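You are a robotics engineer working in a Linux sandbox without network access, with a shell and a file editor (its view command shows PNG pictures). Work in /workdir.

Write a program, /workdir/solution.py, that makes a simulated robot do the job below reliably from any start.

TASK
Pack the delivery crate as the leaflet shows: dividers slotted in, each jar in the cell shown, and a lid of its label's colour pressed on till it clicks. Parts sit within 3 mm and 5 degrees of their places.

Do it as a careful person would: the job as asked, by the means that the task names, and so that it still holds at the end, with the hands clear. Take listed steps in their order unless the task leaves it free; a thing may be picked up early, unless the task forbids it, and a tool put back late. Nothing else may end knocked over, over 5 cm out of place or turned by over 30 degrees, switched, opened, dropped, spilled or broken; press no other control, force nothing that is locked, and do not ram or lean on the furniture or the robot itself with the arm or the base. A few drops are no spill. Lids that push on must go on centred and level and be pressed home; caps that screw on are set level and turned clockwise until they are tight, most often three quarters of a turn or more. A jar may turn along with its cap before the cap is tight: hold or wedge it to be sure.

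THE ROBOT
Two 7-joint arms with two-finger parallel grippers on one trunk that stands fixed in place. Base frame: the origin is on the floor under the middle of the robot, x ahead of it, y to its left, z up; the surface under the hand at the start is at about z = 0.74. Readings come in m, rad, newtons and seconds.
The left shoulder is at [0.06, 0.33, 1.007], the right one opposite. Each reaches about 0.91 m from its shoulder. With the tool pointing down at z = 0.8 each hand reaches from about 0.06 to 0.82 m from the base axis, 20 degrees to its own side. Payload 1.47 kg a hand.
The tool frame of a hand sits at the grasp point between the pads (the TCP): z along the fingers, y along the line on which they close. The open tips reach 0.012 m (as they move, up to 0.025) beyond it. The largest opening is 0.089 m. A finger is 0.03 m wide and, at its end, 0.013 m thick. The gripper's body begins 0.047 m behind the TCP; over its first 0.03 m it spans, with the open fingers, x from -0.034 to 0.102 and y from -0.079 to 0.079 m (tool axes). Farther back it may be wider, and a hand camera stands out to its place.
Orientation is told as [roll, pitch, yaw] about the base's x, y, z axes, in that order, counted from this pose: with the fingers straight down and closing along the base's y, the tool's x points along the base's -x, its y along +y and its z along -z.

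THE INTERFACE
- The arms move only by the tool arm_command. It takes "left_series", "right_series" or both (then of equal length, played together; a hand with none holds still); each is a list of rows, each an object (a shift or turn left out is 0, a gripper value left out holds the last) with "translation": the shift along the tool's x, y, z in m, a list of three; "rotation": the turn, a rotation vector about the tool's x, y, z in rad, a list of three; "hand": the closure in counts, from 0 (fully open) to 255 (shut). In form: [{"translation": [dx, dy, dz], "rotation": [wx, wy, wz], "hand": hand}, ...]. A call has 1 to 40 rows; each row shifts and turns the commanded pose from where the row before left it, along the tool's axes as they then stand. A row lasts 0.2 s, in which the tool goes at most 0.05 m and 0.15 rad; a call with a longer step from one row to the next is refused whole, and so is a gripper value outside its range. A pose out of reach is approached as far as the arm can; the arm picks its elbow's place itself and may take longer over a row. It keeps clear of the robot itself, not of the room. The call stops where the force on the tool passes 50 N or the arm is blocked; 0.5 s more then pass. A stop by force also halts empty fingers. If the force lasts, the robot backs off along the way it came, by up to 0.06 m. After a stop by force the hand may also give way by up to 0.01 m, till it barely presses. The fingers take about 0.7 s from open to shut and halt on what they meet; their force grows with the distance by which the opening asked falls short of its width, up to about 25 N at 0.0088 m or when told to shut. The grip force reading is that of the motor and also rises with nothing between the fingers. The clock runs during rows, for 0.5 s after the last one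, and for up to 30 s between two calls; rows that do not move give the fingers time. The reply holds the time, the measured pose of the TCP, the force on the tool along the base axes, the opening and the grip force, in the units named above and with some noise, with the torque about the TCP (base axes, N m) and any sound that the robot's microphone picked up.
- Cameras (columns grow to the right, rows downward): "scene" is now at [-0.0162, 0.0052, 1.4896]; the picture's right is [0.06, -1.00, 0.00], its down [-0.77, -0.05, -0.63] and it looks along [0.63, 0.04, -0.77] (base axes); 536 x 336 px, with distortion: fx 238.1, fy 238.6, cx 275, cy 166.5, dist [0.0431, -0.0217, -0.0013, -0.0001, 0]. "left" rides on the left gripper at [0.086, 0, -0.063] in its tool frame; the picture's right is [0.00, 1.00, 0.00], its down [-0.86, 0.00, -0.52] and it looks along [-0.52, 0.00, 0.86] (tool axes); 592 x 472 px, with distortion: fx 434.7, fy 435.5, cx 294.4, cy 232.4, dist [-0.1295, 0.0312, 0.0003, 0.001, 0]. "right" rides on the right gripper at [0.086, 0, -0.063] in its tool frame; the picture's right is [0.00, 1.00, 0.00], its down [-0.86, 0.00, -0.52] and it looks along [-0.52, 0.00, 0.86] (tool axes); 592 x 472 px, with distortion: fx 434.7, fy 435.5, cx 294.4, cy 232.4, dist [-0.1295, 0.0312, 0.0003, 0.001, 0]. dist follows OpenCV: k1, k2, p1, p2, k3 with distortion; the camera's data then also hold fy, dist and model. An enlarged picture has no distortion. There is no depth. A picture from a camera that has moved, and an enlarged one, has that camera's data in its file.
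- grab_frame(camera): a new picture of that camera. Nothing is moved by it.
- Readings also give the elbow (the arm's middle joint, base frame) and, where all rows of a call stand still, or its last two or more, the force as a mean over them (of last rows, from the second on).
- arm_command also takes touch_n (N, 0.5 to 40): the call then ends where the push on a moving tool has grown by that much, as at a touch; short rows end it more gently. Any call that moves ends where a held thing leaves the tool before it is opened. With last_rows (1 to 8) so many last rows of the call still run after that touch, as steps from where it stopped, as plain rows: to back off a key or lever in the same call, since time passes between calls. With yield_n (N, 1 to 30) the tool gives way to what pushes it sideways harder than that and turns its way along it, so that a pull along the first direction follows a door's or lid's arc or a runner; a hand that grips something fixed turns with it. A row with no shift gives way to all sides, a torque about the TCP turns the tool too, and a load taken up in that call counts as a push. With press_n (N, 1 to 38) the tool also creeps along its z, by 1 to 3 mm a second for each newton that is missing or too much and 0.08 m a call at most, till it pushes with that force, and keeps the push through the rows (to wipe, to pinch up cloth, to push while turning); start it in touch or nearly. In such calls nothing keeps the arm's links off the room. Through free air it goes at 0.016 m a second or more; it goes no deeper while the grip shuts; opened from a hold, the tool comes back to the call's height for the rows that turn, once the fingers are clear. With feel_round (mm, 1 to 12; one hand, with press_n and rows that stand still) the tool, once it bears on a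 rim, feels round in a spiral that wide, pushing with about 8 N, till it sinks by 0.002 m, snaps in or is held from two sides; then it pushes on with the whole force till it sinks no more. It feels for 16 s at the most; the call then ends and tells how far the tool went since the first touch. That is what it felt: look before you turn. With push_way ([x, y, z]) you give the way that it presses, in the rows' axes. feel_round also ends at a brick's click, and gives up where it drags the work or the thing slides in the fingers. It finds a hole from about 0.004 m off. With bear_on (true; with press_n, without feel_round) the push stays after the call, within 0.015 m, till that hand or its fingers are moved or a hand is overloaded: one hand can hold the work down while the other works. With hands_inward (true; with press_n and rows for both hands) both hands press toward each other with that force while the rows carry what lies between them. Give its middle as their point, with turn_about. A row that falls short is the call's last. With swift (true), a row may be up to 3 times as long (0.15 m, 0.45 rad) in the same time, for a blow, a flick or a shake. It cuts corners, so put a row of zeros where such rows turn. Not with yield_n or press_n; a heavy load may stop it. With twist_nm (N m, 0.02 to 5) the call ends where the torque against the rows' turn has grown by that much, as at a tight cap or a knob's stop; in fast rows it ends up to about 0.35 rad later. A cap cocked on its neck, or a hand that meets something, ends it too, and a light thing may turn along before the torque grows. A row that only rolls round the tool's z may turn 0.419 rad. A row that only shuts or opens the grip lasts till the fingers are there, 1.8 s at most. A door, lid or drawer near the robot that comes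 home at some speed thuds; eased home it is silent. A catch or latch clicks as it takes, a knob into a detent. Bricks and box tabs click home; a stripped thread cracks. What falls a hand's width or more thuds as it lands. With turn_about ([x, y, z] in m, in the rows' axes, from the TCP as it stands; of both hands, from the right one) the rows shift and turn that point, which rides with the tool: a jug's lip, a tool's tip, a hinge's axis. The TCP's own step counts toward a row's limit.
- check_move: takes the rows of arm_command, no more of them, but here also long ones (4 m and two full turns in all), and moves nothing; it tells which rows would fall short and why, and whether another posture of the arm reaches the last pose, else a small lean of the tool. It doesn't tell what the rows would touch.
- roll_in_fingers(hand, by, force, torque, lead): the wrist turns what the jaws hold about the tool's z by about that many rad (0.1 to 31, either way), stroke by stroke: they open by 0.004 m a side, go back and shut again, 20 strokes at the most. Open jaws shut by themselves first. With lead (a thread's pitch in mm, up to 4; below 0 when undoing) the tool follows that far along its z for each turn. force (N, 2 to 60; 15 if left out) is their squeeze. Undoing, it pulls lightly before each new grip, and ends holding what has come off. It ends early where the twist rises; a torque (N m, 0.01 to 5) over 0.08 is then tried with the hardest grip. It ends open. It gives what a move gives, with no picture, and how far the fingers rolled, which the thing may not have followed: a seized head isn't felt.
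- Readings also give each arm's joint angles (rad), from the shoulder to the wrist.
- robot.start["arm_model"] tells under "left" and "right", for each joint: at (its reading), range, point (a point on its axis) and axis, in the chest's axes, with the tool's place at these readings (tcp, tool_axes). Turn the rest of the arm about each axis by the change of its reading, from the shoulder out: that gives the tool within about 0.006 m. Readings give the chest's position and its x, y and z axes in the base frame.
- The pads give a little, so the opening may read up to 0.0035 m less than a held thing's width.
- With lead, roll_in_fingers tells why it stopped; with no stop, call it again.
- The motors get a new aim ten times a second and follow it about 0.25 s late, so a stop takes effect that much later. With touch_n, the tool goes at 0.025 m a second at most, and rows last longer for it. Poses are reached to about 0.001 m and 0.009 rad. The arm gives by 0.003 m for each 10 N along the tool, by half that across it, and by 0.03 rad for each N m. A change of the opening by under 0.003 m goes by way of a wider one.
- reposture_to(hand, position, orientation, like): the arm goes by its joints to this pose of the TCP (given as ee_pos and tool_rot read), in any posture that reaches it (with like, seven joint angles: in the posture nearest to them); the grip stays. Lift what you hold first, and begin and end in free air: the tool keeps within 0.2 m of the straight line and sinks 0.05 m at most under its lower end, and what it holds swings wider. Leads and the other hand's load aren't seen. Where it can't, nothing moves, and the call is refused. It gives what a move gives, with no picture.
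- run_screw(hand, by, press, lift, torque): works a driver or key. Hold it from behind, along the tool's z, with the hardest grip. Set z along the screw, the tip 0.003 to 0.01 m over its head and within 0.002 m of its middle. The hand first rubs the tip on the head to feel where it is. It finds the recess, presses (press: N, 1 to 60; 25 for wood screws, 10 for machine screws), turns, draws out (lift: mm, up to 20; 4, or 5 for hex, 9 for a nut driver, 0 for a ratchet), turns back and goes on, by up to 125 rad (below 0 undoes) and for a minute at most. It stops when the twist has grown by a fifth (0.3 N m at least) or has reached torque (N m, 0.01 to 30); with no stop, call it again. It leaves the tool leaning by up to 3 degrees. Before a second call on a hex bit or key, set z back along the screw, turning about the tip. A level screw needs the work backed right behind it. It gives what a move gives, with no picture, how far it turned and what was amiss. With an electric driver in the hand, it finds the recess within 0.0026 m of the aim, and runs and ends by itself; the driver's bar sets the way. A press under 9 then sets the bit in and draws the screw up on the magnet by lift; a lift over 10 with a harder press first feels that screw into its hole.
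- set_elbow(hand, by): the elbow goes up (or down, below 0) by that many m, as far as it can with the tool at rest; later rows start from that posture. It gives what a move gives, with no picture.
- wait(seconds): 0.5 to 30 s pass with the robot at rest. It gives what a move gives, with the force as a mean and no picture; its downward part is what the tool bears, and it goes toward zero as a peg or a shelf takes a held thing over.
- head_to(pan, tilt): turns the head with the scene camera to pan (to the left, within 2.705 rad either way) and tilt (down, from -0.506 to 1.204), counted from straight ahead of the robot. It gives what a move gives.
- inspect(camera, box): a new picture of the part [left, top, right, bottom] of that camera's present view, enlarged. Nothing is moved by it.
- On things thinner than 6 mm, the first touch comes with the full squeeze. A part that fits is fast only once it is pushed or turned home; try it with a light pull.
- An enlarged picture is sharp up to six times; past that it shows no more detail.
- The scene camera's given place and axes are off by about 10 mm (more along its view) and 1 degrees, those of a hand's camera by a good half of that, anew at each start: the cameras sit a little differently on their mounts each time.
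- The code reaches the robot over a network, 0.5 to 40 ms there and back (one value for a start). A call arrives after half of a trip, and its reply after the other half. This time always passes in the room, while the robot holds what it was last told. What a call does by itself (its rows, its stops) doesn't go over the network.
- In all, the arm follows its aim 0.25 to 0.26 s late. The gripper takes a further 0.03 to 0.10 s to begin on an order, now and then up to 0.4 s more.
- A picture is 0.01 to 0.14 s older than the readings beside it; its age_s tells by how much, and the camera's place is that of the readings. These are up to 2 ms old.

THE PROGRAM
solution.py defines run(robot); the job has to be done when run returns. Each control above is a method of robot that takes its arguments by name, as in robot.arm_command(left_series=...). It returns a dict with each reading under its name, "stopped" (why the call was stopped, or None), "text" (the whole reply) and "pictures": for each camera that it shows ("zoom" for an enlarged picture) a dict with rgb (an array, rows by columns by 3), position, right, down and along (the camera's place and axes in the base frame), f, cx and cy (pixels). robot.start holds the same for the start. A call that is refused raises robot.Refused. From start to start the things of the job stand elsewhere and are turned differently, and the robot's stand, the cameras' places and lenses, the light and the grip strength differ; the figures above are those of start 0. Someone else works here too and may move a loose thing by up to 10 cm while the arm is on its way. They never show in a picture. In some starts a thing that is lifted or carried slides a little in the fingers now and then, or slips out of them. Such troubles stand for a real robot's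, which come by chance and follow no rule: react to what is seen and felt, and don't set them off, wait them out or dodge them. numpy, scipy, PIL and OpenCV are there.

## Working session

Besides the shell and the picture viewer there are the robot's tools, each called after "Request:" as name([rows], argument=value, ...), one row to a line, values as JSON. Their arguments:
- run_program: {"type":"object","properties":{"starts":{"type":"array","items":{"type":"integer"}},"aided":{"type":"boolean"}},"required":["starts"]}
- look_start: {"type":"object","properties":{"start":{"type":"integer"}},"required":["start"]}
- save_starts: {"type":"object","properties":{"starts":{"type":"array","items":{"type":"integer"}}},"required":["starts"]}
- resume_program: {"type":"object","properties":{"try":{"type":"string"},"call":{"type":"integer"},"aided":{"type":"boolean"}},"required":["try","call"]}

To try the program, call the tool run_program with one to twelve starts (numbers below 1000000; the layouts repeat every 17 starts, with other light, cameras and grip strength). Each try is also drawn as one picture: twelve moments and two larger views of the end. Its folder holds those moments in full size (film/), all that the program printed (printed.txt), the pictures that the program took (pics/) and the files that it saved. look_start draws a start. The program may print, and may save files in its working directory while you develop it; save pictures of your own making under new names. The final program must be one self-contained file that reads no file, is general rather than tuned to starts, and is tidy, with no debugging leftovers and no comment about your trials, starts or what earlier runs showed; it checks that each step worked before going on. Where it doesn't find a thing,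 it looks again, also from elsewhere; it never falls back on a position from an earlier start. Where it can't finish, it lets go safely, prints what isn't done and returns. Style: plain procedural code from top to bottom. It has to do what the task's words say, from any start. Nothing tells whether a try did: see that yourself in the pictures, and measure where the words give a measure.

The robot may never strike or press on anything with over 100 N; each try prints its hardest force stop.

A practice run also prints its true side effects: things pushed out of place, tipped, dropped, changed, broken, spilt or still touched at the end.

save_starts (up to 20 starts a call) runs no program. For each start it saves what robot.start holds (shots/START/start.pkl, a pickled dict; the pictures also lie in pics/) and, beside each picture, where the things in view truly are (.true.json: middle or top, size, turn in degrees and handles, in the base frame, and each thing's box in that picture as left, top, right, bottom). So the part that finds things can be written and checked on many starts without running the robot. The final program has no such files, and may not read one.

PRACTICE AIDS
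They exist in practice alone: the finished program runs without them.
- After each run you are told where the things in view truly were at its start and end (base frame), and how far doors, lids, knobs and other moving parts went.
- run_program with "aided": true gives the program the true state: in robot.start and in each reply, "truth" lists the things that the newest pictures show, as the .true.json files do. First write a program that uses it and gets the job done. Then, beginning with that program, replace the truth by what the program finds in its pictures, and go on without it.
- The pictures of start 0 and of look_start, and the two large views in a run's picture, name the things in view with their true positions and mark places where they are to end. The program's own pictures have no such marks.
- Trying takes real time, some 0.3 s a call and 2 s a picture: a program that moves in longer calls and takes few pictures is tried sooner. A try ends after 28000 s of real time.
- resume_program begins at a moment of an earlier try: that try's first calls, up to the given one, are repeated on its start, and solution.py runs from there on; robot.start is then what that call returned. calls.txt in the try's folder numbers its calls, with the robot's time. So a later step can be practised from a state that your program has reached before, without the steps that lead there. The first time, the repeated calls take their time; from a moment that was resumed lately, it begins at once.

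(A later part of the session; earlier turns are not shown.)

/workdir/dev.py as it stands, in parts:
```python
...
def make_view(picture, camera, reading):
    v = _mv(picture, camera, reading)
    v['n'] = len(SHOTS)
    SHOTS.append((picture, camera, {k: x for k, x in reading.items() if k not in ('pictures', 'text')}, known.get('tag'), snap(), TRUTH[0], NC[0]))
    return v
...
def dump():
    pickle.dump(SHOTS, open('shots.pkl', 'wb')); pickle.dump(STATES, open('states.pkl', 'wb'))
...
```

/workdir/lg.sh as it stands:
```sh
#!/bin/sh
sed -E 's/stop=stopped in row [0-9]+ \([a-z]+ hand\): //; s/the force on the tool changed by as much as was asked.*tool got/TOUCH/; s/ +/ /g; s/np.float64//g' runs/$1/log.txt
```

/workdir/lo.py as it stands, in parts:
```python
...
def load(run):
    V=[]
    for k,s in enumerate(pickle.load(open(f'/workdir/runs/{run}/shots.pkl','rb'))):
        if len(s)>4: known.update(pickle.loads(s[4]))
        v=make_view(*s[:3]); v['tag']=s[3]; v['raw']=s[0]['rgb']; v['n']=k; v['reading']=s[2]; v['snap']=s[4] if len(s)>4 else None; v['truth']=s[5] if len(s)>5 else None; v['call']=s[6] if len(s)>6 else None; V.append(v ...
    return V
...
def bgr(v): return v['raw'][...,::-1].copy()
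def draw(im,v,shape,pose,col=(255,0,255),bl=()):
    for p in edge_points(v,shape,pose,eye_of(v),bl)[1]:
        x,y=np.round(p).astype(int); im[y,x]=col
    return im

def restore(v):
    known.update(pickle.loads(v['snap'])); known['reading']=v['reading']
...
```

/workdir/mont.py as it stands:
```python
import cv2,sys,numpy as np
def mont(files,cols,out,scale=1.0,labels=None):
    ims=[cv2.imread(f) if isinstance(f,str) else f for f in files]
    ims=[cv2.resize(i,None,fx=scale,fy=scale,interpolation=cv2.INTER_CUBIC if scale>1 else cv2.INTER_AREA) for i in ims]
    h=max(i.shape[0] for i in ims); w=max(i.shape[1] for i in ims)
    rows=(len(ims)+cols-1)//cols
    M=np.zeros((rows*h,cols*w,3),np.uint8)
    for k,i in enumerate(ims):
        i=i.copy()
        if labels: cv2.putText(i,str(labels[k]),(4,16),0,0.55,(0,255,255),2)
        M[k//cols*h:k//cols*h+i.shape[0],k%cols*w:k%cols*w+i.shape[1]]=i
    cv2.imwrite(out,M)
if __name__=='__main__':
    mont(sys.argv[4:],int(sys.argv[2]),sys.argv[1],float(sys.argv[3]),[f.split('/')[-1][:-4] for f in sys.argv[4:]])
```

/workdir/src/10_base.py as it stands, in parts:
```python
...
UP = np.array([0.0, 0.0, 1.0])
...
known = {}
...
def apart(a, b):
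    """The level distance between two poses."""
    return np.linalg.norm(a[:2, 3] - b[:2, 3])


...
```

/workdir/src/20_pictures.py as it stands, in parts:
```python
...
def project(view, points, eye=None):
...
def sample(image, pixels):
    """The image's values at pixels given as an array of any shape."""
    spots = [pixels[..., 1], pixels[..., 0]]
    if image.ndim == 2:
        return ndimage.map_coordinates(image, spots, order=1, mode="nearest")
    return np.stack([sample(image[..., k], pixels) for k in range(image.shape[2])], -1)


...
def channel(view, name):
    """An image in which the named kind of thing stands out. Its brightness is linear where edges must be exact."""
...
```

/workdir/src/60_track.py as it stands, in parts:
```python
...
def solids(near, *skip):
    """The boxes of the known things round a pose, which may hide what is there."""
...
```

```bash
cd /workdir && for s in 34 35 36 38 39 48; do echo == $s; ./lg.sh 014_start$s | grep -E 'PLACED|TROUBLE|SLIP|FAILED|FINAL|CRATE NOW|aside' | cut -c1-150; done | head -150
```

```text
== 34
 181.8 #101 PLACED long divider None [-0.16 0.43 0.25 0.1 0.18] 0.5 0.2
 236.8 #135 PLACED short divider None [-0.29 0.63 0.04 0.03 0.1 ] 0.7 0.1
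 296.8 #169 PLACED short divider None [-0.7 0.23 -0.12 0.28 -0.01] 0.7 0.2
 358.8 #205 PLACED short divider None [ 0.83 0.36 0.05 -0.02 0.1 ] 0.9 0.1
 412.6 #237 PLACED jar blue [ 0.12 0.05 0.11 -0. -0. ] 0.2 0.0
 460.8 #268 PLACED jar green [-9.83 4.71 0.11 0. -0. ] 10.9 0.0
 494.1 #287 PLACED jar green [-0.06 0.23 0.11 -0. -0. ] 0.3 0.0
 545.0 #319 PLACED jar red [-0.06 -0.18 0.11 0. -0. ] 0.2 0.0
 598.0 #355 PLACED jar yellow [ 0.01 0.56 0.13 -0. -0. ] 0.6 0.0
 635.5 #370 SLIP lid [537.88 41.37 853.99 0.22 -0.2 -83.23] stop=None F=[0.17, 0.21, 0.11] T=[0.02, 0.0, 0.0] w=0.1 g=20 
 635.5 #370 TROUBLE it slipped out of the fingers None 
 734.6 #424 PLACED lid yellow [ 2.3 -1.04 0.13 -0. -0. ] 2.5 0.0
 764.9 #443 PLACED lid yellow [-0.68 0.15 0.15 -0. -0. ] 0.7 0.0
 812.7 #474 PLACED lid red [ 1.12 0.16 0.14 -0. -0. ] 1.1 0.0
 860.8 #503 PLACED lid green [ 0.96 -0.23 0.13 -0. -0. ] 1.0 0.0
 881.7 #514 TROUBLE the fingers met something stopped in row 7 (right hand): TOUCH snap
 986.5 #567 PLACED lid blue [ 0.52 1.08 0.12 -0. -0. ] 1.2 0.0
1040.2 #602 PLACED jar red [ 0.11 -0.01 0.08 -0. -0. ] 0.1 0.0
1095.8 #637 PLACED jar blue [-10.44 2.44 0.12 0. -0. ] 10.7 0.0
1104.8 #641 TROUBLE the jar is not where it was None snap
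1170.1 #673 PLACED jar blue [-15.45 -2.62 0.12 0. -0. ] 15.7 0.0
1178.3 #677 TROUBLE the jar is not where it was None snap
1237.7 #706 PLACED jar blue [-14.97 -2.26 0.12 0. -0. ] 15.1 0.0
1245.8 #710 TROUBLE the jar is not where it was None snap
1245.8 #710 FAILED jar blue the jar is not where it was
1311.9 #749 PLACED jar yellow [ 0.49 0.67 0.08 -0. 0. ] 0.8 0.0
1363.2 #781 PLACED jar green [-12.23 -11.6 0.12 0. -0. ] 16.9 0.0
1393.3 #803 PLACED jar green [-3.65 -3.57 0.12 0. -0. ] 5.1 0.0
1421.4 #824 PLACED jar green [-4.94 -5.95 0.12 0. -0. ] 7.7 0.0
1421.4 #824 TROUBLE the jar does not sit in its place None snap
1477.2 #849 PLACED jar green [-9.42 5.85 0.12 0. -0. ] 11.1 0.0
1485.9 #853 TROUBLE the jar is not where it was None snap
1539.7 #877 PLACED jar green [-8.49 6.98 0.12 0. -0. ] 11.0 0.0
1548.6 #881 TROUBLE the jar is not where it was None snap
1548.6 #881 FAILED jar green the jar is not where it was
1592.4 #907 TROUBLE the lid did not click stopped in row 6 (right hand): TOUCH 
1611.3 #919 TROUBLE the lid did not click stopped in row 6 (right hand): TOUCH 
1635.2 #936 TROUBLE the lid did not click stopped in row 6 (right hand): TOUCH 
1635.2 #936 FAILED lid green the lid did not click
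1689.1 #958 TROUBLE there is no room for the hand None 
1692.8 #960 TROUBLE there is no room for the hand None 
1692.8 #961 TROUBLE there is no room for the hand None 
1692.8 #961 FAILED lid yellow there is no room for the hand
1737.2 #978 TROUBLE the fingers met something stopped in row 7 (right hand): TOUCH 
1810.1 #1012 TROUBLE the fingers met something stopped in row 7 (right hand): TOUCH 
1879.8 #1042 TROUBLE the fingers met something stopped in row 8 (right hand): TOUCH 
1879.8 #1042 FAILED lid blue the fingers met something
1944.2 #1076 PLACED lid red [-0.18 -0.68 0.13 -0. -0. ] 0.7 0.0
1951.3 #1080 FINAL red [1.15 0.48 0.14]
1951.3 #1080 FINAL yellow [-0.88 0.82 0.15]
1951.3 #1080 FINAL green [1.25 0.31 0.13]
1951.3 #1080 FINAL blue [1.04 1.71 0.12]
1951.3 #1080 FINAL red [-0.2 -0.23 0.13]
== 35
 199.4 #113 PLACED long divider None [ 1.9 0.32 0.47 -0.08 0.17] 2.0 0.3
 259.0 #152 PLACED short divider None [ 0.62 -0.22 0.08 0.25 -0.04] 0.7 0.2
 323.9 #191 PLACED short divider None [-0.37 0.45 0.33 0.53 -0.03] 0.7 0.4
 389.9 #228 PLACED short divider None [-2.06 -0.01 -1.52 -0.49 -0.05] 2.6 0.3
 421.3 #250 PLACED short divider None [-1.39 -0.28 -2.57 1.23 0. ] 2.9 0.8
 449.3 #269 PLACED short divider None [-2.47 -0.47 -5.88 0.72 0.09] 6.4 0.5
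 449.3 #269 TROUBLE the short divider does not sit in its place None 
 510.5 #302 PLACED short divider None [ 0.23 -0.19 -0.04 0.53 0.3 ] 0.3 0.5
 563.9 #336 PLACED jar blue [ 0.37 -1.96 0.13 -0. -0. ] 2.0 0.0
 621.8 #373 PLACED jar green [-12.33 1.79 0.12 -0. -0. ] 12.5 0.0
 660.7 #397 PLACED jar green [ 7.22 -6.83 0.13 -0. -0. ] 9.9 0.0
 688.4 #416 PLACED jar green [-0.21 0.59 0.12 -0. -0. ] 0.6 0.0
 745.1 #452 PLACED jar red [-1.28 -1.7 0.13 0. -0. ] 2.1 0.0
 776.3 #471 PLACED jar red [ 0.82 -0.45 0.14 -0. -0. ] 0.9 0.0
 830.9 #505 PLACED jar yellow [-1.08 -1.14 0.14 -0. -0. ] 1.6 0.0
 892.2 #543 PLACED lid yellow [-0.42 -0.85 0.15 -0. -0. ] 1.0 0.0
 930.4 #565 TROUBLE the lid did not click stopped in row 8 (right hand): TOUCH 
 964.5 #587 PLACED lid red [ 2.05 -0.58 0.14 -0. -0. ] 2.1 0.0
 994.1 #607 PLACED lid red [-0.27 0.48 0.14 -0. -0. ] 0.6 0.0
1034.0 #630 TROUBLE the lid did not click stopped in row 7 (right hand): TOUCH 
1066.0 #650 PLACED lid green [-0.14 0.97 0.15 -0. -0. ] 1.0 0.0
1093.9 #666 TROUBLE the jar is not where it was None snap
1124.4 #686 PLACED lid blue [-0.51 -0.07 0.15 -0. -0. ] 0.5 0.0
1188.2 #724 PLACED jar red [-1.04 -1.67 0.14 -0. -0. ] 2.0 0.0
1242.7 #760 PLACED jar blue [ 14.1 -11.77 0.15 -0. -0. ] 18.4 0.0
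1259.8 #767 TROUBLE the jar is not where it was None snap
1324.1 #801 PLACED jar blue [ 5.03 -0.27 0.15 -0. -0. ] 5.0 0.0
1363.4 #824 PLACED jar blue [-3.36 5.63 0.15 -0. -0. ] 6.6 0.0
1391.2 #843 PLACED jar blue [ 8.51 -8.01 0.15 -0. -0. ] 11.7 0.0
1391.2 #843 TROUBLE the jar does not sit in its place None snap
1455.0 #874 PLACED jar blue [ -3.6 -11.81 0.15 -0. -0. ] 12.3 0.0
1471.9 #881 TROUBLE the jar is not where it was None snap
1471.9 #881 FAILED jar blue the jar is not where it was
1543.3 #925 PLACED jar yellow [ 1.63 0.05 0.15 -0. -0. ] 1.6 0.0
1598.9 #957 PLACED jar green [-10.06 -8.23 0.15 -0. -0. ] 13.0 0.0
1626.3 #975 PLACED jar green [-5.19 -2.66 0.16 -0. -0. ] 5.8 0.0
1645.4 #983 TROUBLE the jar is not where it was None snap
1718.3 #1021 TROUBLE the jar is not where it was None snap
1783.3 #1054 TROUBLE the jar is not where it was None snap
1783.3 #1054 FAILED jar green the jar is not where it was
1831.7 #1081 TROUBLE the lid did not click stopped in row 8 (right hand): TOUCH 
1847.5 #1090 TROUBLE the jar is not where it was None 
1862.6 #1099 TROUBLE the jar is not where it was None 
1862.6 #1099 FAILED lid green the jar is not where it was
1942.1 #1139 PLACED lid yellow [ 0.98 -0.42 0.17 -0. -0. ] 1.1 0.0
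1973.3 #1155 TROUBLE the jar is not where it was None snap
1984.3 #1162 TROUBLE the jar is not where it was None snap
1998.2 #1171 TROUBLE the jar is not where it was None snap
1998.2 #1171 FAILED lid blue the jar is not where it was
2083.3 #1211 PLACED lid red [-0.08 -1.88 0.16 -0. 0. ] 1.9 0.0
2090.8 #1216 FINAL blue [5.56 3.13 0.15]
2100.3 #1223 PLACED lid blue [-1.44 -0.97 0.16 -0. -0. ] 1.7 0.0
2100.3 #1223 FINAL red [1.53 3.95 0.14]
2104.9 #1228 PLACED lid red [-0.61 0.19 0.16 -0. -0. ] 0.7 0.0
2104.9 #1228 FINAL green [4.04 4.09 0.15]
2109.1 #1233 PLACED lid green [-0.43 0.38 0.16 -0. 0. ] 0.6 0.0
2109.1 #1233 FINAL yellow [-0.06 2.58 0.15]
2116.5 #1240 PLACED lid yellow [-1.19 -0.56 0.17 -0. -0. ] 1.3 0.0
2116.5 #1240 FINAL red [6.31 1.54 0.16]
2124.4 #1247 PLACED lid red [-0.25 -2.12 0.17 -0. 0. ] 2.1 0.0
2155.5 #1265 PLACED lid red [ 0.05 -0.06 0.16 -0. -0. ] 0.2 0.0
2155.5 #1265 FINAL yellow [4.05 3.65 0.17]
2160.1 #1270 PLACED lid yellow [ 0.38 -0.24 0.18 -0. -0. ] 0.5 0.0
== 36
 177.7 #97 PLACED long divider None [ 0.89 -0.6 0.46 -0.2 -0.32] 1.2 0.2
 235.6 #134 PLACED short divider None [-0.06 -0.44 -0.21 0.22 -0.02] 0.5 0.1
 298.8 #170 PLACED short divider None [-0.38 -0.6 -0.2 -0.39 0. ] 0.7 0.2
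 357.8 #204 PLACED short divider None [-0.39 -0.59 -0.41 -0.24 -0.03] 0.8 0.2
 413.9 #242 PLACED jar blue [-0.7 0.2 0.1 -0. -0. ] 0.7 0.0
 467.1 #277 PLACED jar green [-9.41 5.14 0.09 0. -0. ] 10.7 0.0
 505.0 #301 PLACED jar green [ 6.98 -6.81 0.1 -0. -0. ] 9.8 0.0
 532.7 #319 PLACED jar green [ 0.65 0.14 0.1 -0. -0. ] 0.7 0.0
 588.2 #355 PLACED jar red [ 0.62 0.48 0.09 0. -0. ] 0.8 0.0
 635.1 #389 PLACED jar yellow [ 0.01 -0.52 0.09 -0. -0. ] 0.5 0.0
 690.7 #422 PLACED lid yellow [ 1.15 -1.36 0.14 -0. -0. ] 1.8 0.0
 738.4 #453 PLACED lid red [ 0.47 0.72 0.13 -0. -0. ] 0.9 0.0
 768.2 #471 TROUBLE the jar is not where it was None snap
 796.1 #490 PLACED lid green [-0.47 1.2 0.12 -0. -0. ] 1.3 0.0
 844.7 #520 PLACED lid blue [-1.93 1.12 0.12 -0. -0. ] 2.2 0.0
 874.9 #538 PLACED lid blue [ 1.04 0.68 0.12 -0. -0. ] 1.2 0.0
 929.3 #570 PLACED jar red [ 0.07 0.12 0.09 0. -0. ] 0.2 0.0
 976.7 #604 PLACED jar blue [-12.11 -10.97 0.09 0. -0. ] 16.3 0.0
 996.4 #613 TROUBLE the fingers met something stopped in row 6 (right hand): TOUCH snap
1051.9 #639 PLACED jar blue [-14.76 -0.56 0.1 0. -0. ] 14.8 0.0
1071.3 #648 TROUBLE the jar is not where it was None snap
1126.0 #674 PLACED jar blue [-14. -1.91 0.1 0. -0. ] 14.1 0.0
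1165.2 #699 PLACED jar blue [ 6.39 -5.6 0.08 -0. -0. ] 8.5 0.0
1179.5 #704 TROUBLE the jar is not where it was None snap
1179.5 #704 FAILED jar blue the jar is not where it was
1240.9 #743 PLACED jar yellow [-0.45 0.35 0.08 -0. -0. ] 0.6 0.0
1295.4 #775 PLACED jar green [ 8.84 8.14 0.09 -0. -0. ] 12.0 0.0
1305.3 #779 TROUBLE the jar is not where it was None snap
1366.1 #806 PLACED jar green [-0.98 -2.69 0.08 0. -0. ] 2.9 0.0
1398.8 #827 PLACED jar green [ 5.13 5.66 0.1 -0. -0. ] 7.6 0.0
1409.0 #831 TROUBLE the jar is not where it was None snap
```

View /workdir/runs/014_start35/film.png

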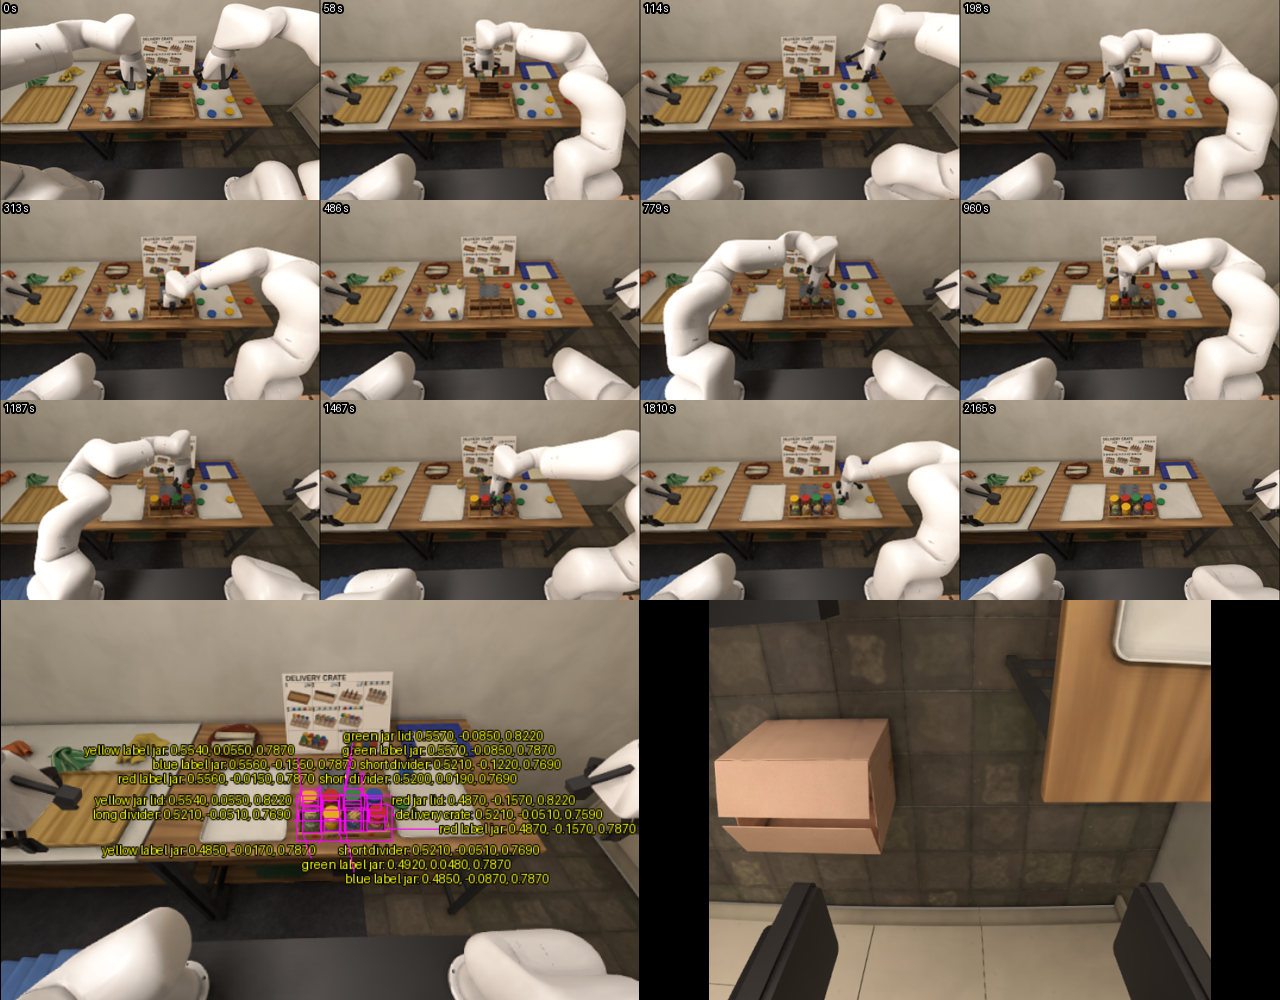

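```bash
cd /workdir && cat show.py lo.py && ./lg.sh 014_start34 | awk '$1>412 && $1<500' | cut -c1-170
```

```text
from lo import *
run=sys.argv[1]; V=load(run); sel=sys.argv[3:]
S=[v for v in V if (not sel) or v['tag'] in sel or str(v['n']) in sel]
mont([bgr(v) for v in S],3,'tmp/a.png',float(sys.argv[2]),['%d %s'%(v['n'],v['tag']) for v in S])
import glob,pickle,time,json,sys,os
for f in sorted(glob.glob('/workdir/src/*.py')): exec(compile(open(f).read(),f,'exec'))
from mont import mont
np.set_printoptions(precision=2,suppress=True,linewidth=200)
def reset(): known['mount']={c:np.zeros(6) for c in('left','right','scene')}; known['offset']={c:np.zeros(6) for c in SIDE}
reset()
def load(run):
    V=[]
    for k,s in enumerate(pickle.load(open(f'/workdir/runs/{run}/shots.pkl','rb'))):
        if len(s)>4: known.update(pickle.loads(s[4]))
        v=make_view(*s[:3]); v['tag']=s[3]; v['raw']=s[0]['rgb']; v['n']=k; v['reading']=s[2]; v['snap']=s[4] if len(s)>4 else None; v['truth']=s[5] if len(s)>5 else None; v['call']=s[6] if len(s)>6 else None; V.append(v)
    return V
def truth(start): return json.load(open(f'/workdir/shots/{start%17}/pics/000_scene.true.json'))['things']
def bgr(v): return v['raw'][...,::-1].copy()
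def draw(im,v,shape,pose,col=(255,0,255),bl=()):
    for p in edge_points(v,shape,pose,eye_of(v),bl)[1]:
        x,y=np.round(p).astype(int); im[y,x]=col
    return im

def restore(v):
    known.update(pickle.loads(v['snap'])); known['reading']=v['reading']
def log(*a): print(*a)
def six(p): return np.r_[p[:3, 3] * 1e3, rotvec(p[:3, :3]) / DEG]
def diff(a, b): return np.r_[(a[:3, 3] - b[:3, 3]) * 1e3, rotvec(a[:3, :3] @ b[:3, :3].T) / DEG]
 412.6 #237 crate [0.13 0.12 0.06] [0.87 0.94]
 412.6 #237 thing jar [-0.19 0.7 0.01 0. 0. -0. ] [0.78 0.7 ] z 748.0
 412.6 #237 PLACED jar blue [ 0.12 0.05 0.11 -0. -0. ] 0.2 0.0
 420.0 #241 thing jar [-2.35 -0.11 1.3 -0. -0. 0. ] [0.99] z 743.3
 420.0 #241 grasp jar green left [609.65 277.89 813.4 ] lean 0 yaw 135
 427.0 #245 thing jar [ 0.85 -0.71 1.4 -0. -0. 0. ] [0.97] z 744.7
 433.9 #249 shut [0.17 0.19 0.48] False stop=None F=[0.13, -0.08, 0.06] T=[-0.01, 0.01, 0.0] w=52.2 g=26 
 439.9 #253 held [ 0.59 0.24 -0.59 -0.03 0.24 0. ] [0.97 0.88]
 439.9 #253 crate [-0.15 -0.14 -0.07] [0.92 0.93]
 444.1 #257 crate [ 0.08 0.04 -0.01] [0.86 0.93]
 451.2 #261 down [-0.23 0.01 0.32 -0.17 -0.18 0.13] False True ool got F=[-0.5, -0.2, 0.1] T=[0.02, 0.03, 0.0] w=52.2 g=26 
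 460.8 #268 crate [-0.12 0.1 0.01] [0.94 0.94]
 460.8 #268 thing jar [ 4.74 10.03 0. -0. 0. -0. ] [0.35 0.23] z 748.0
 460.8 #268 PLACED jar green [-9.83 4.71 0.11 0. -0. ] 10.9 0.0
 460.8 #268 grasp jar green right [538.03 -85.17 818.1 ] lean 0 yaw -135
 475.2 #273 thing jar [-4.47 -9.04 0. 0. -0. 0. ] [0.79] z 748.0
 482.0 #277 shut [0.56 0.36 0.21] False stop=None F=[0.06, -0.2, -0.01] T=[-0.02, 0.02, 0.0] w=51.9 g=26 
 486.2 #280 down [0.46 0.08 0.01 0.08 0.08 0. ] False True l got F=[-0.7, 0.3, 0.2] T=[0.03, -0.01, -0.02] w=51.9 g=26 
 494.1 #287 crate [ 0.18 -0.06 -0. ] [0.87 0.95]
 494.1 #287 thing jar [-0.14 -0.12 -0. -0. 0. 0. ] [0.79 0.63] z 748.0
 494.1 #287 PLACED jar green [-0.06 0.23 0.11 -0. -0. ] 0.3 0.0
```

```bash
cd /workdir && cat > t23.py <<'E'
from lo import *
V=load(sys.argv[1]); calls=[int(c) for c in sys.argv[2:]]
ims=[];labs=[]
for v in V:
    if v['call'] in calls:
        restore(v)
        jar=[t for t in known['things'] if t['kind']=='jar' and 'place' in t]
        im=bgr(v)
        for t in jar: draw(im,v,band_shape,t['pose'],bl=solids(t['pose'],t))
        ims.append(im); labs.append('%d %s'%(v['call'],v['tag']))
        for c in ('green','blue'):
            ch=channel(v,c); ims.append(cv2.cvtColor(np.clip(128+ch*400,0,255).astype(np.uint8),cv2.COLOR_GRAY2BGR)); labs.append(c)
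mont(ims,3,'tmp/a.png',0.9,labs)
E
python3 t23.py 014_start34 267 268 636 637
```

```text
(no output)
```

View /workdir/tmp/a.png

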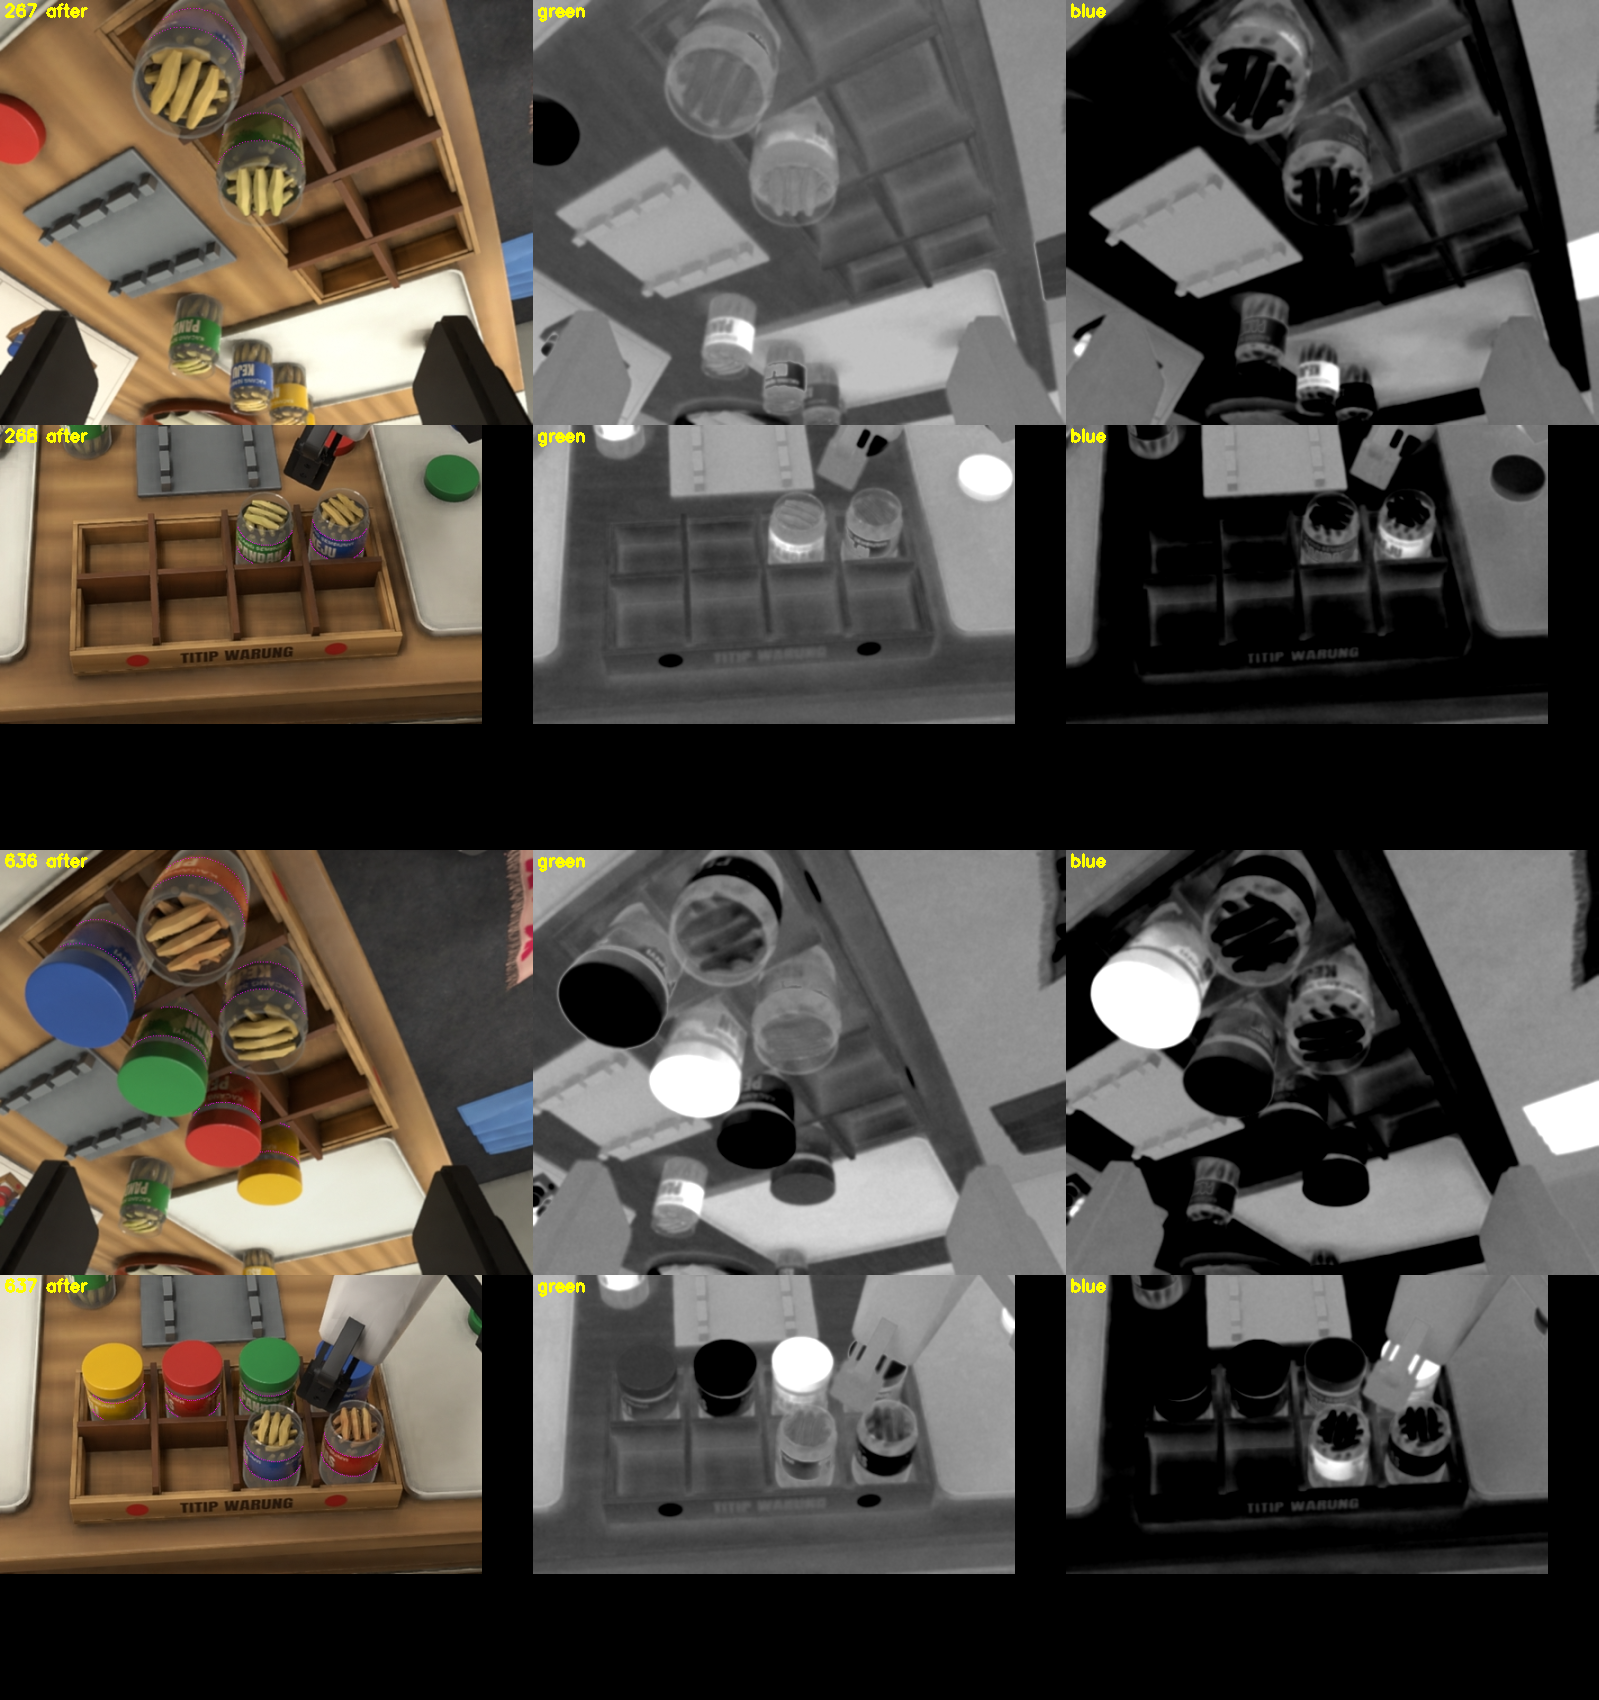

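```bash
cd /workdir && cat > t24.py <<'E'
# data set of jar views with truth
from lo import *
out=[]
for run in sorted(glob.glob('runs/014_*')):
    V=load(os.path.basename(run))
    for v in V:
        if v['tag'] not in ('after','over','hover','view','near') or v['truth'] is None: continue
        restore(v)
        for t in v['truth']:
            pass
        out.append((os.path.basename(run),v['n']))
    print(run,len(V)); 
print(V[100]['truth'][:3] if isinstance(V[100]['truth'],list) else V[100]['truth'])
E
python3 t24.py; ls -la runs/014_start34 | head -20; free -g; for s in 36 38 39 48; do echo == $s; ./lg.sh 014_start$s | grep -E 'TROUBLE|SLIP|FAILED|CRATE NOW|aside' | cut -c1-130; done
```

```text
runs/014_start34 249
runs/014_start35 268
runs/014_start36 238
runs/014_start38 225
runs/014_start39 264
runs/014_start48 277
[{'name': 'delivery crate', 'centre': [0.5, 0.016, 0.759], 'size': [0.292, 0.152, 0.038], 'yaw': 89.0, 'tilt': 0, 'foot_top_z': [0.74, 0.778]}, {'name': 'long divider', 'centre': [0.501, 0.016, 0.769], 'size': [0.28, 0.006, 0.042], 'yaw': -91.0, 'tilt': 0, 'foot_top_z': [0.748, 0.79]}, {'name': 'short divider', 'centre': [0.5, -0.055, 0.769], 'size': [0.14, 0.006, 0.042], 'yaw': 179.0, 'tilt': 0, 'foot_top_z': [0.748, 0.79]}]
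total 186936
drwxr-xr-x  4 agent agent      4096 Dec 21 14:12 .
drwxr-xr-x 28 agent agent      4096 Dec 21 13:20 ..
-rw-r--r--  1 agent agent     25920 Jan  1  1970 calls.txt
drwxr-xr-x  2 agent agent      4096 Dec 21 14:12 film
-rw-r--r--  1 agent agent   1494666 Jan  1  1970 film.png
-rw-r--r--  1 agent agent     38760 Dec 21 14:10 log.txt
drwxr-xr-x  2 agent agent     20480 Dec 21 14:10 pics
-rw-r--r--  1 agent agent       239 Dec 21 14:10 printed.txt
-rw-r--r--  1 agent agent 188517120 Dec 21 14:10 shots.pkl
-rw-r--r--  1 agent agent     78411 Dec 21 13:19 solution.py
-rw-r--r--  1 agent agent    418315 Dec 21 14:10 states.pkl
-rw-r--r--  1 agent agent    783059 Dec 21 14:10 text.txt
               total        used        free      shared  buff/cache   available
Mem:               3           0           2           0           1           3
Swap:              0           0           0
== 36
 768.2 #471 TROUBLE the jar is not where it was None snap
 996.4 #613 TROUBLE the fingers met something stopped in row 6 (right hand): TOUCH snap
1071.3 #648 TROUBLE the jar is not where it was None snap
1179.5 #704 TROUBLE the jar is not where it was None snap
1179.5 #704 FAILED jar blue the jar is not where it was
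1305.3 #779 TROUBLE the jar is not where it was None snap
1409.0 #831 TROUBLE the jar is not where it was None snap
1505.4 #883 TROUBLE the jar is not where it was None snap
1505.4 #883 FAILED jar green the jar is not where it was
1541.9 #901 TROUBLE the jar is not where it was None snap
1556.2 #909 TROUBLE the jar is not where it was None snap
1568.8 #916 TROUBLE the jar is not where it was None snap
1568.8 #916 FAILED lid green the jar is not where it was
1629.9 #944 TROUBLE the crate is not where it was None snap
1641.5 #951 TROUBLE the crate is not where it was None snap
1653.0 #958 TROUBLE the crate is not where it was None snap
1653.0 #958 FAILED lid yellow the crate is not where it was
1708.2 #982 TROUBLE the crate is not where it was None snap
1727.9 #996 TROUBLE the lid did not click stopped in row 8 (right hand): TOUCH 
1746.1 #1008 TROUBLE the lid did not click stopped in row 8 (right hand): TOUCH 
1746.1 #1008 FAILED lid blue the lid did not click
== 38
 775.5 #463 TROUBLE the lid did not click stopped in row 8 (right hand): TOUCH 
 794.6 #476 TROUBLE the lid did not click stopped in row 7 (right hand): TOUCH 
 810.0 #486 TROUBLE the lid did not click stopped in row 8 (right hand): TOUCH 
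 810.0 #486 FAILED lid green the lid did not click
 866.1 #513 TROUBLE the lid did not click stopped in row 6 (right hand): TOUCH 
1145.9 #690 TROUBLE the jar is not where it was None snap
1214.9 #722 TROUBLE the fingers met something stopped in row 6 (left hand): TOUCH snap
1282.4 #754 TROUBLE the fingers met something stopped in row 6 (left hand): TOUCH snap
1282.4 #754 FAILED jar green the fingers met something
1320.3 #774 TROUBLE the jar is not where it was None snap
1332.4 #781 TROUBLE the jar is not where it was None snap
1344.5 #788 TROUBLE the jar is not where it was None snap
1344.5 #788 FAILED lid green the jar is not where it was
1406.4 #818 TROUBLE the lid did not click stopped in row 8 (right hand): TOUCH 
1424.9 #831 TROUBLE the lid did not click stopped in row 9 (right hand): TOUCH 
1545.3 #900 TROUBLE the lid did not click stopped in row 7 (right hand): TOUCH 
1564.8 #913 TROUBLE the lid did not click stopped in row 7 (right hand): TOUCH 
1570.3 #918 aside [ 648. -402. 742. 0. 0. 0.]
1621.5 #940 TROUBLE the jar is not where it was None 
1621.5 #940 FAILED lid blue the jar is not where it was
== 39
 252.5 #143 SLIP short divider [568.04 39.11 852.85 -0.08 -0.45 137.91] the held thing left the tool; the commanded pose is now th
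 252.5 #143 TROUBLE it slipped out of the fingers stopped in row 8 (left hand): the held thing left the tool; the commanded pose i
 315.1 #168 TROUBLE the short divider is not where it was None thud
 443.2 #231 TROUBLE the short divider is not where it was None thud
 499.4 #253 TROUBLE the short divider is not where it was None thud
 550.1 #275 TROUBLE the short divider is not where it was None thud
 550.1 #275 FAILED short divider None the short divider is not where it was
 665.7 #345 TROUBLE the jar is not where it was None thud
 943.0 #513 TROUBLE the lid did not click stopped in row 8 (right hand): TOUCH 
 953.4 #519 TROUBLE the jar is not where it was None 
 962.2 #524 TROUBLE the jar is not where it was None 
 962.2 #524 FAILED lid green the jar is not where it was
1189.1 #668 TROUBLE the jar does not sit in its place None snap
1250.8 #697 TROUBLE the fingers met something stopped in row 6 (left hand): TOUCH snap
1314.4 #727 TROUBLE the fingers met something stopped in row 6 (left hand): TOUCH snap
1314.4 #727 FAILED jar blue the fingers met something
1484.0 #839 TROUBLE the jar does not sit in its place None snap
1546.0 #867 TROUBLE the jar is not where it was None snap
1610.2 #897 TROUBLE the jar is not where it was None snap
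1610.2 #897 FAILED jar green the jar is not where it was
1643.4 #915 TROUBLE the jar is not where it was None snap
1653.4 #920 TROUBLE the jar is not where it was None snap
1663.5 #925 TROUBLE the jar is not where it was None snap
1663.5 #925 FAILED lid green the jar is not where it was
1763.2 #978 TROUBLE the jar is not where it was None snap
1774.2 #984 TROUBLE the jar is not where it was None snap
1785.2 #989 TROUBLE the jar is not where it was None snap
1785.2 #989 FAILED lid blue the jar is not where it was
== 48
 625.1 #390 TROUBLE the jar is not where it was None 
 676.7 #416 TROUBLE the jar is not where it was None 
 734.2 #445 TROUBLE the jar is not where it was None 
 734.2 #445 FAILED jar blue the jar is not where it was
 888.0 #529 SLIP lid [466.25 50.22 854.44 0.19 0.17 -97.41] stop=None F=[-0.14, 0.4, -0.22] T=[-0.02, -0.01, -0.01] w=0.1 g=18 
 888.0 #529 TROUBLE it slipped out of the fingers None snap
 946.9 #557 TROUBLE the lid is not where it was None snap
1009.9 #586 TROUBLE the fingers met something stopped in row 7 (right hand): TOUCH snap
1009.9 #586 FAILED lid green the fingers met something
1024.6 #593 TROUBLE the lid is not where it was None snap
1090.9 #625 TROUBLE the lid is not where it was None snap
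1151.0 #653 TROUBLE the lid is not where it was None snap
1151.0 #653 FAILED lid red the lid is not where it was
1273.7 #725 TROUBLE it did not come to stand where it should stopped in row 12 (left hand): TOUCH snap
1295.6 #738 TROUBLE it did not come to stand where it should stopped in row 12 (left hand): TOUCH snap
1321.4 #754 TROUBLE it did not come to stand where it should stopped in row 12 (left hand): TOUCH snap
1321.4 #754 FAILED jar green it did not come to stand where it should
1458.8 #834 TROUBLE the fingers met something stopped in row 7 (left hand): TOUCH snap
1527.0 #868 TROUBLE the jar is not where it was None snap
1587.6 #896 TROUBLE the jar is not where it was None snap
1587.6 #896 FAILED jar blue the jar is not where it was
1655.5 #936 TROUBLE the lid is not where it was None snap
1712.5 #962 TROUBLE the lid is not where it was None snap
1765.3 #986 TROUBLE the lid is not where it was None snap
1765.3 #986 FAILED lid red the lid is not where it was
1780.1 #993 TROUBLE the lid is not where it was None snap
1845.2 #1025 TROUBLE the lid is not where it was None snap
1903.3 #1053 TROUBLE the lid is not where it was None snap
1903.3 #1053 FAILED lid blue the lid is not where it was
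1917.6 #1060 TROUBLE the lid is not where it was None snap
1979.3 #1088 TROUBLE the lid is not where it was None snap
2043.5 #1116 TROUBLE the lid is not where it was None snap
2043.5 #1116 FAILED lid yellow the lid is not where it was
```

```bash
cd /workdir && df -h . | tail -1 && du -sh runs && cat > ds.py <<'E'
# extract light data sets: views after a jar was placed, or with a lid over it
from lo import *
import gc
out=[]
for run in sorted(glob.glob('runs/014_*')):
    S=pickle.load(open(run+'/shots.pkl','rb'))
    for k,s in enumerate(S):
        if s[3] in ('after','over','hover') and s[5]:
            kn=pickle.loads(s[4])
            if any(t['kind']=='jar' and 'place' in t for t in kn['things']): out.append((os.path.basename(run),k)+s)
    pickle.dump([o for o in out],open('tmp/ds_%s.pkl'%run[-2:],'wb')); print(run,len(out)); out=[]; del S; gc.collect()
E
python3 ds.py
cat > t25.py <<'E'
from lo import *
import random
random.seed(int(sys.argv[1]))
ims=[];labs=[]
for f in sorted(glob.glob('tmp/ds_*.pkl')):
    D=[d for d in pickle.load(open(f,'rb')) if d[5]=='after' and d[3]!='scene']
    for d in random.sample(D,4):
        known.update(pickle.loads(d[6])); v=make_view(*d[2:5]); known['reading']=d[4]
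        J=[t for t in known['things'] if t['kind']=='jar' and 'place' in t and not any(l['kind']=='lid' and 'place' in l and apart(l['place'],t['place'])<.01 for l in known['things'])]
        if not J: continue
        P=[project(v,t['pose'][:3,3]+UP*.06) for t in J]; i=np.argmin([np.linalg.norm(p-(296,170)) for p in P]); p=P[i].astype(int)
        im=cv2.copyMakeBorder(d[2]['rgb'][...,::-1].copy(),200,200,200,200,cv2.BORDER_CONSTANT)
        p=np.clip(p,-100,570)
        c=im[p[1]+200-85:p[1]+200+85,p[0]+200-85:p[0]+200+85]
        if c.shape[:2]==(170,170): ims.append(cv2.resize(c,None,fx=2,fy=2,interpolation=cv2.INTER_CUBIC)); labs.append('%s %d %s'%(d[0][-2:],d[8],J[i]['colour']))
mont(ims[:16],4,'tmp/a.png',1,labs)
E
python3 t25.py 1
```

```text
/dev/vda        252G  3.9G   78G   5% /
2.4G	runs
runs/014_start34 101
runs/014_start35 134
runs/014_start36 119
runs/014_start38 115
runs/014_start39 111
runs/014_start48 80
```

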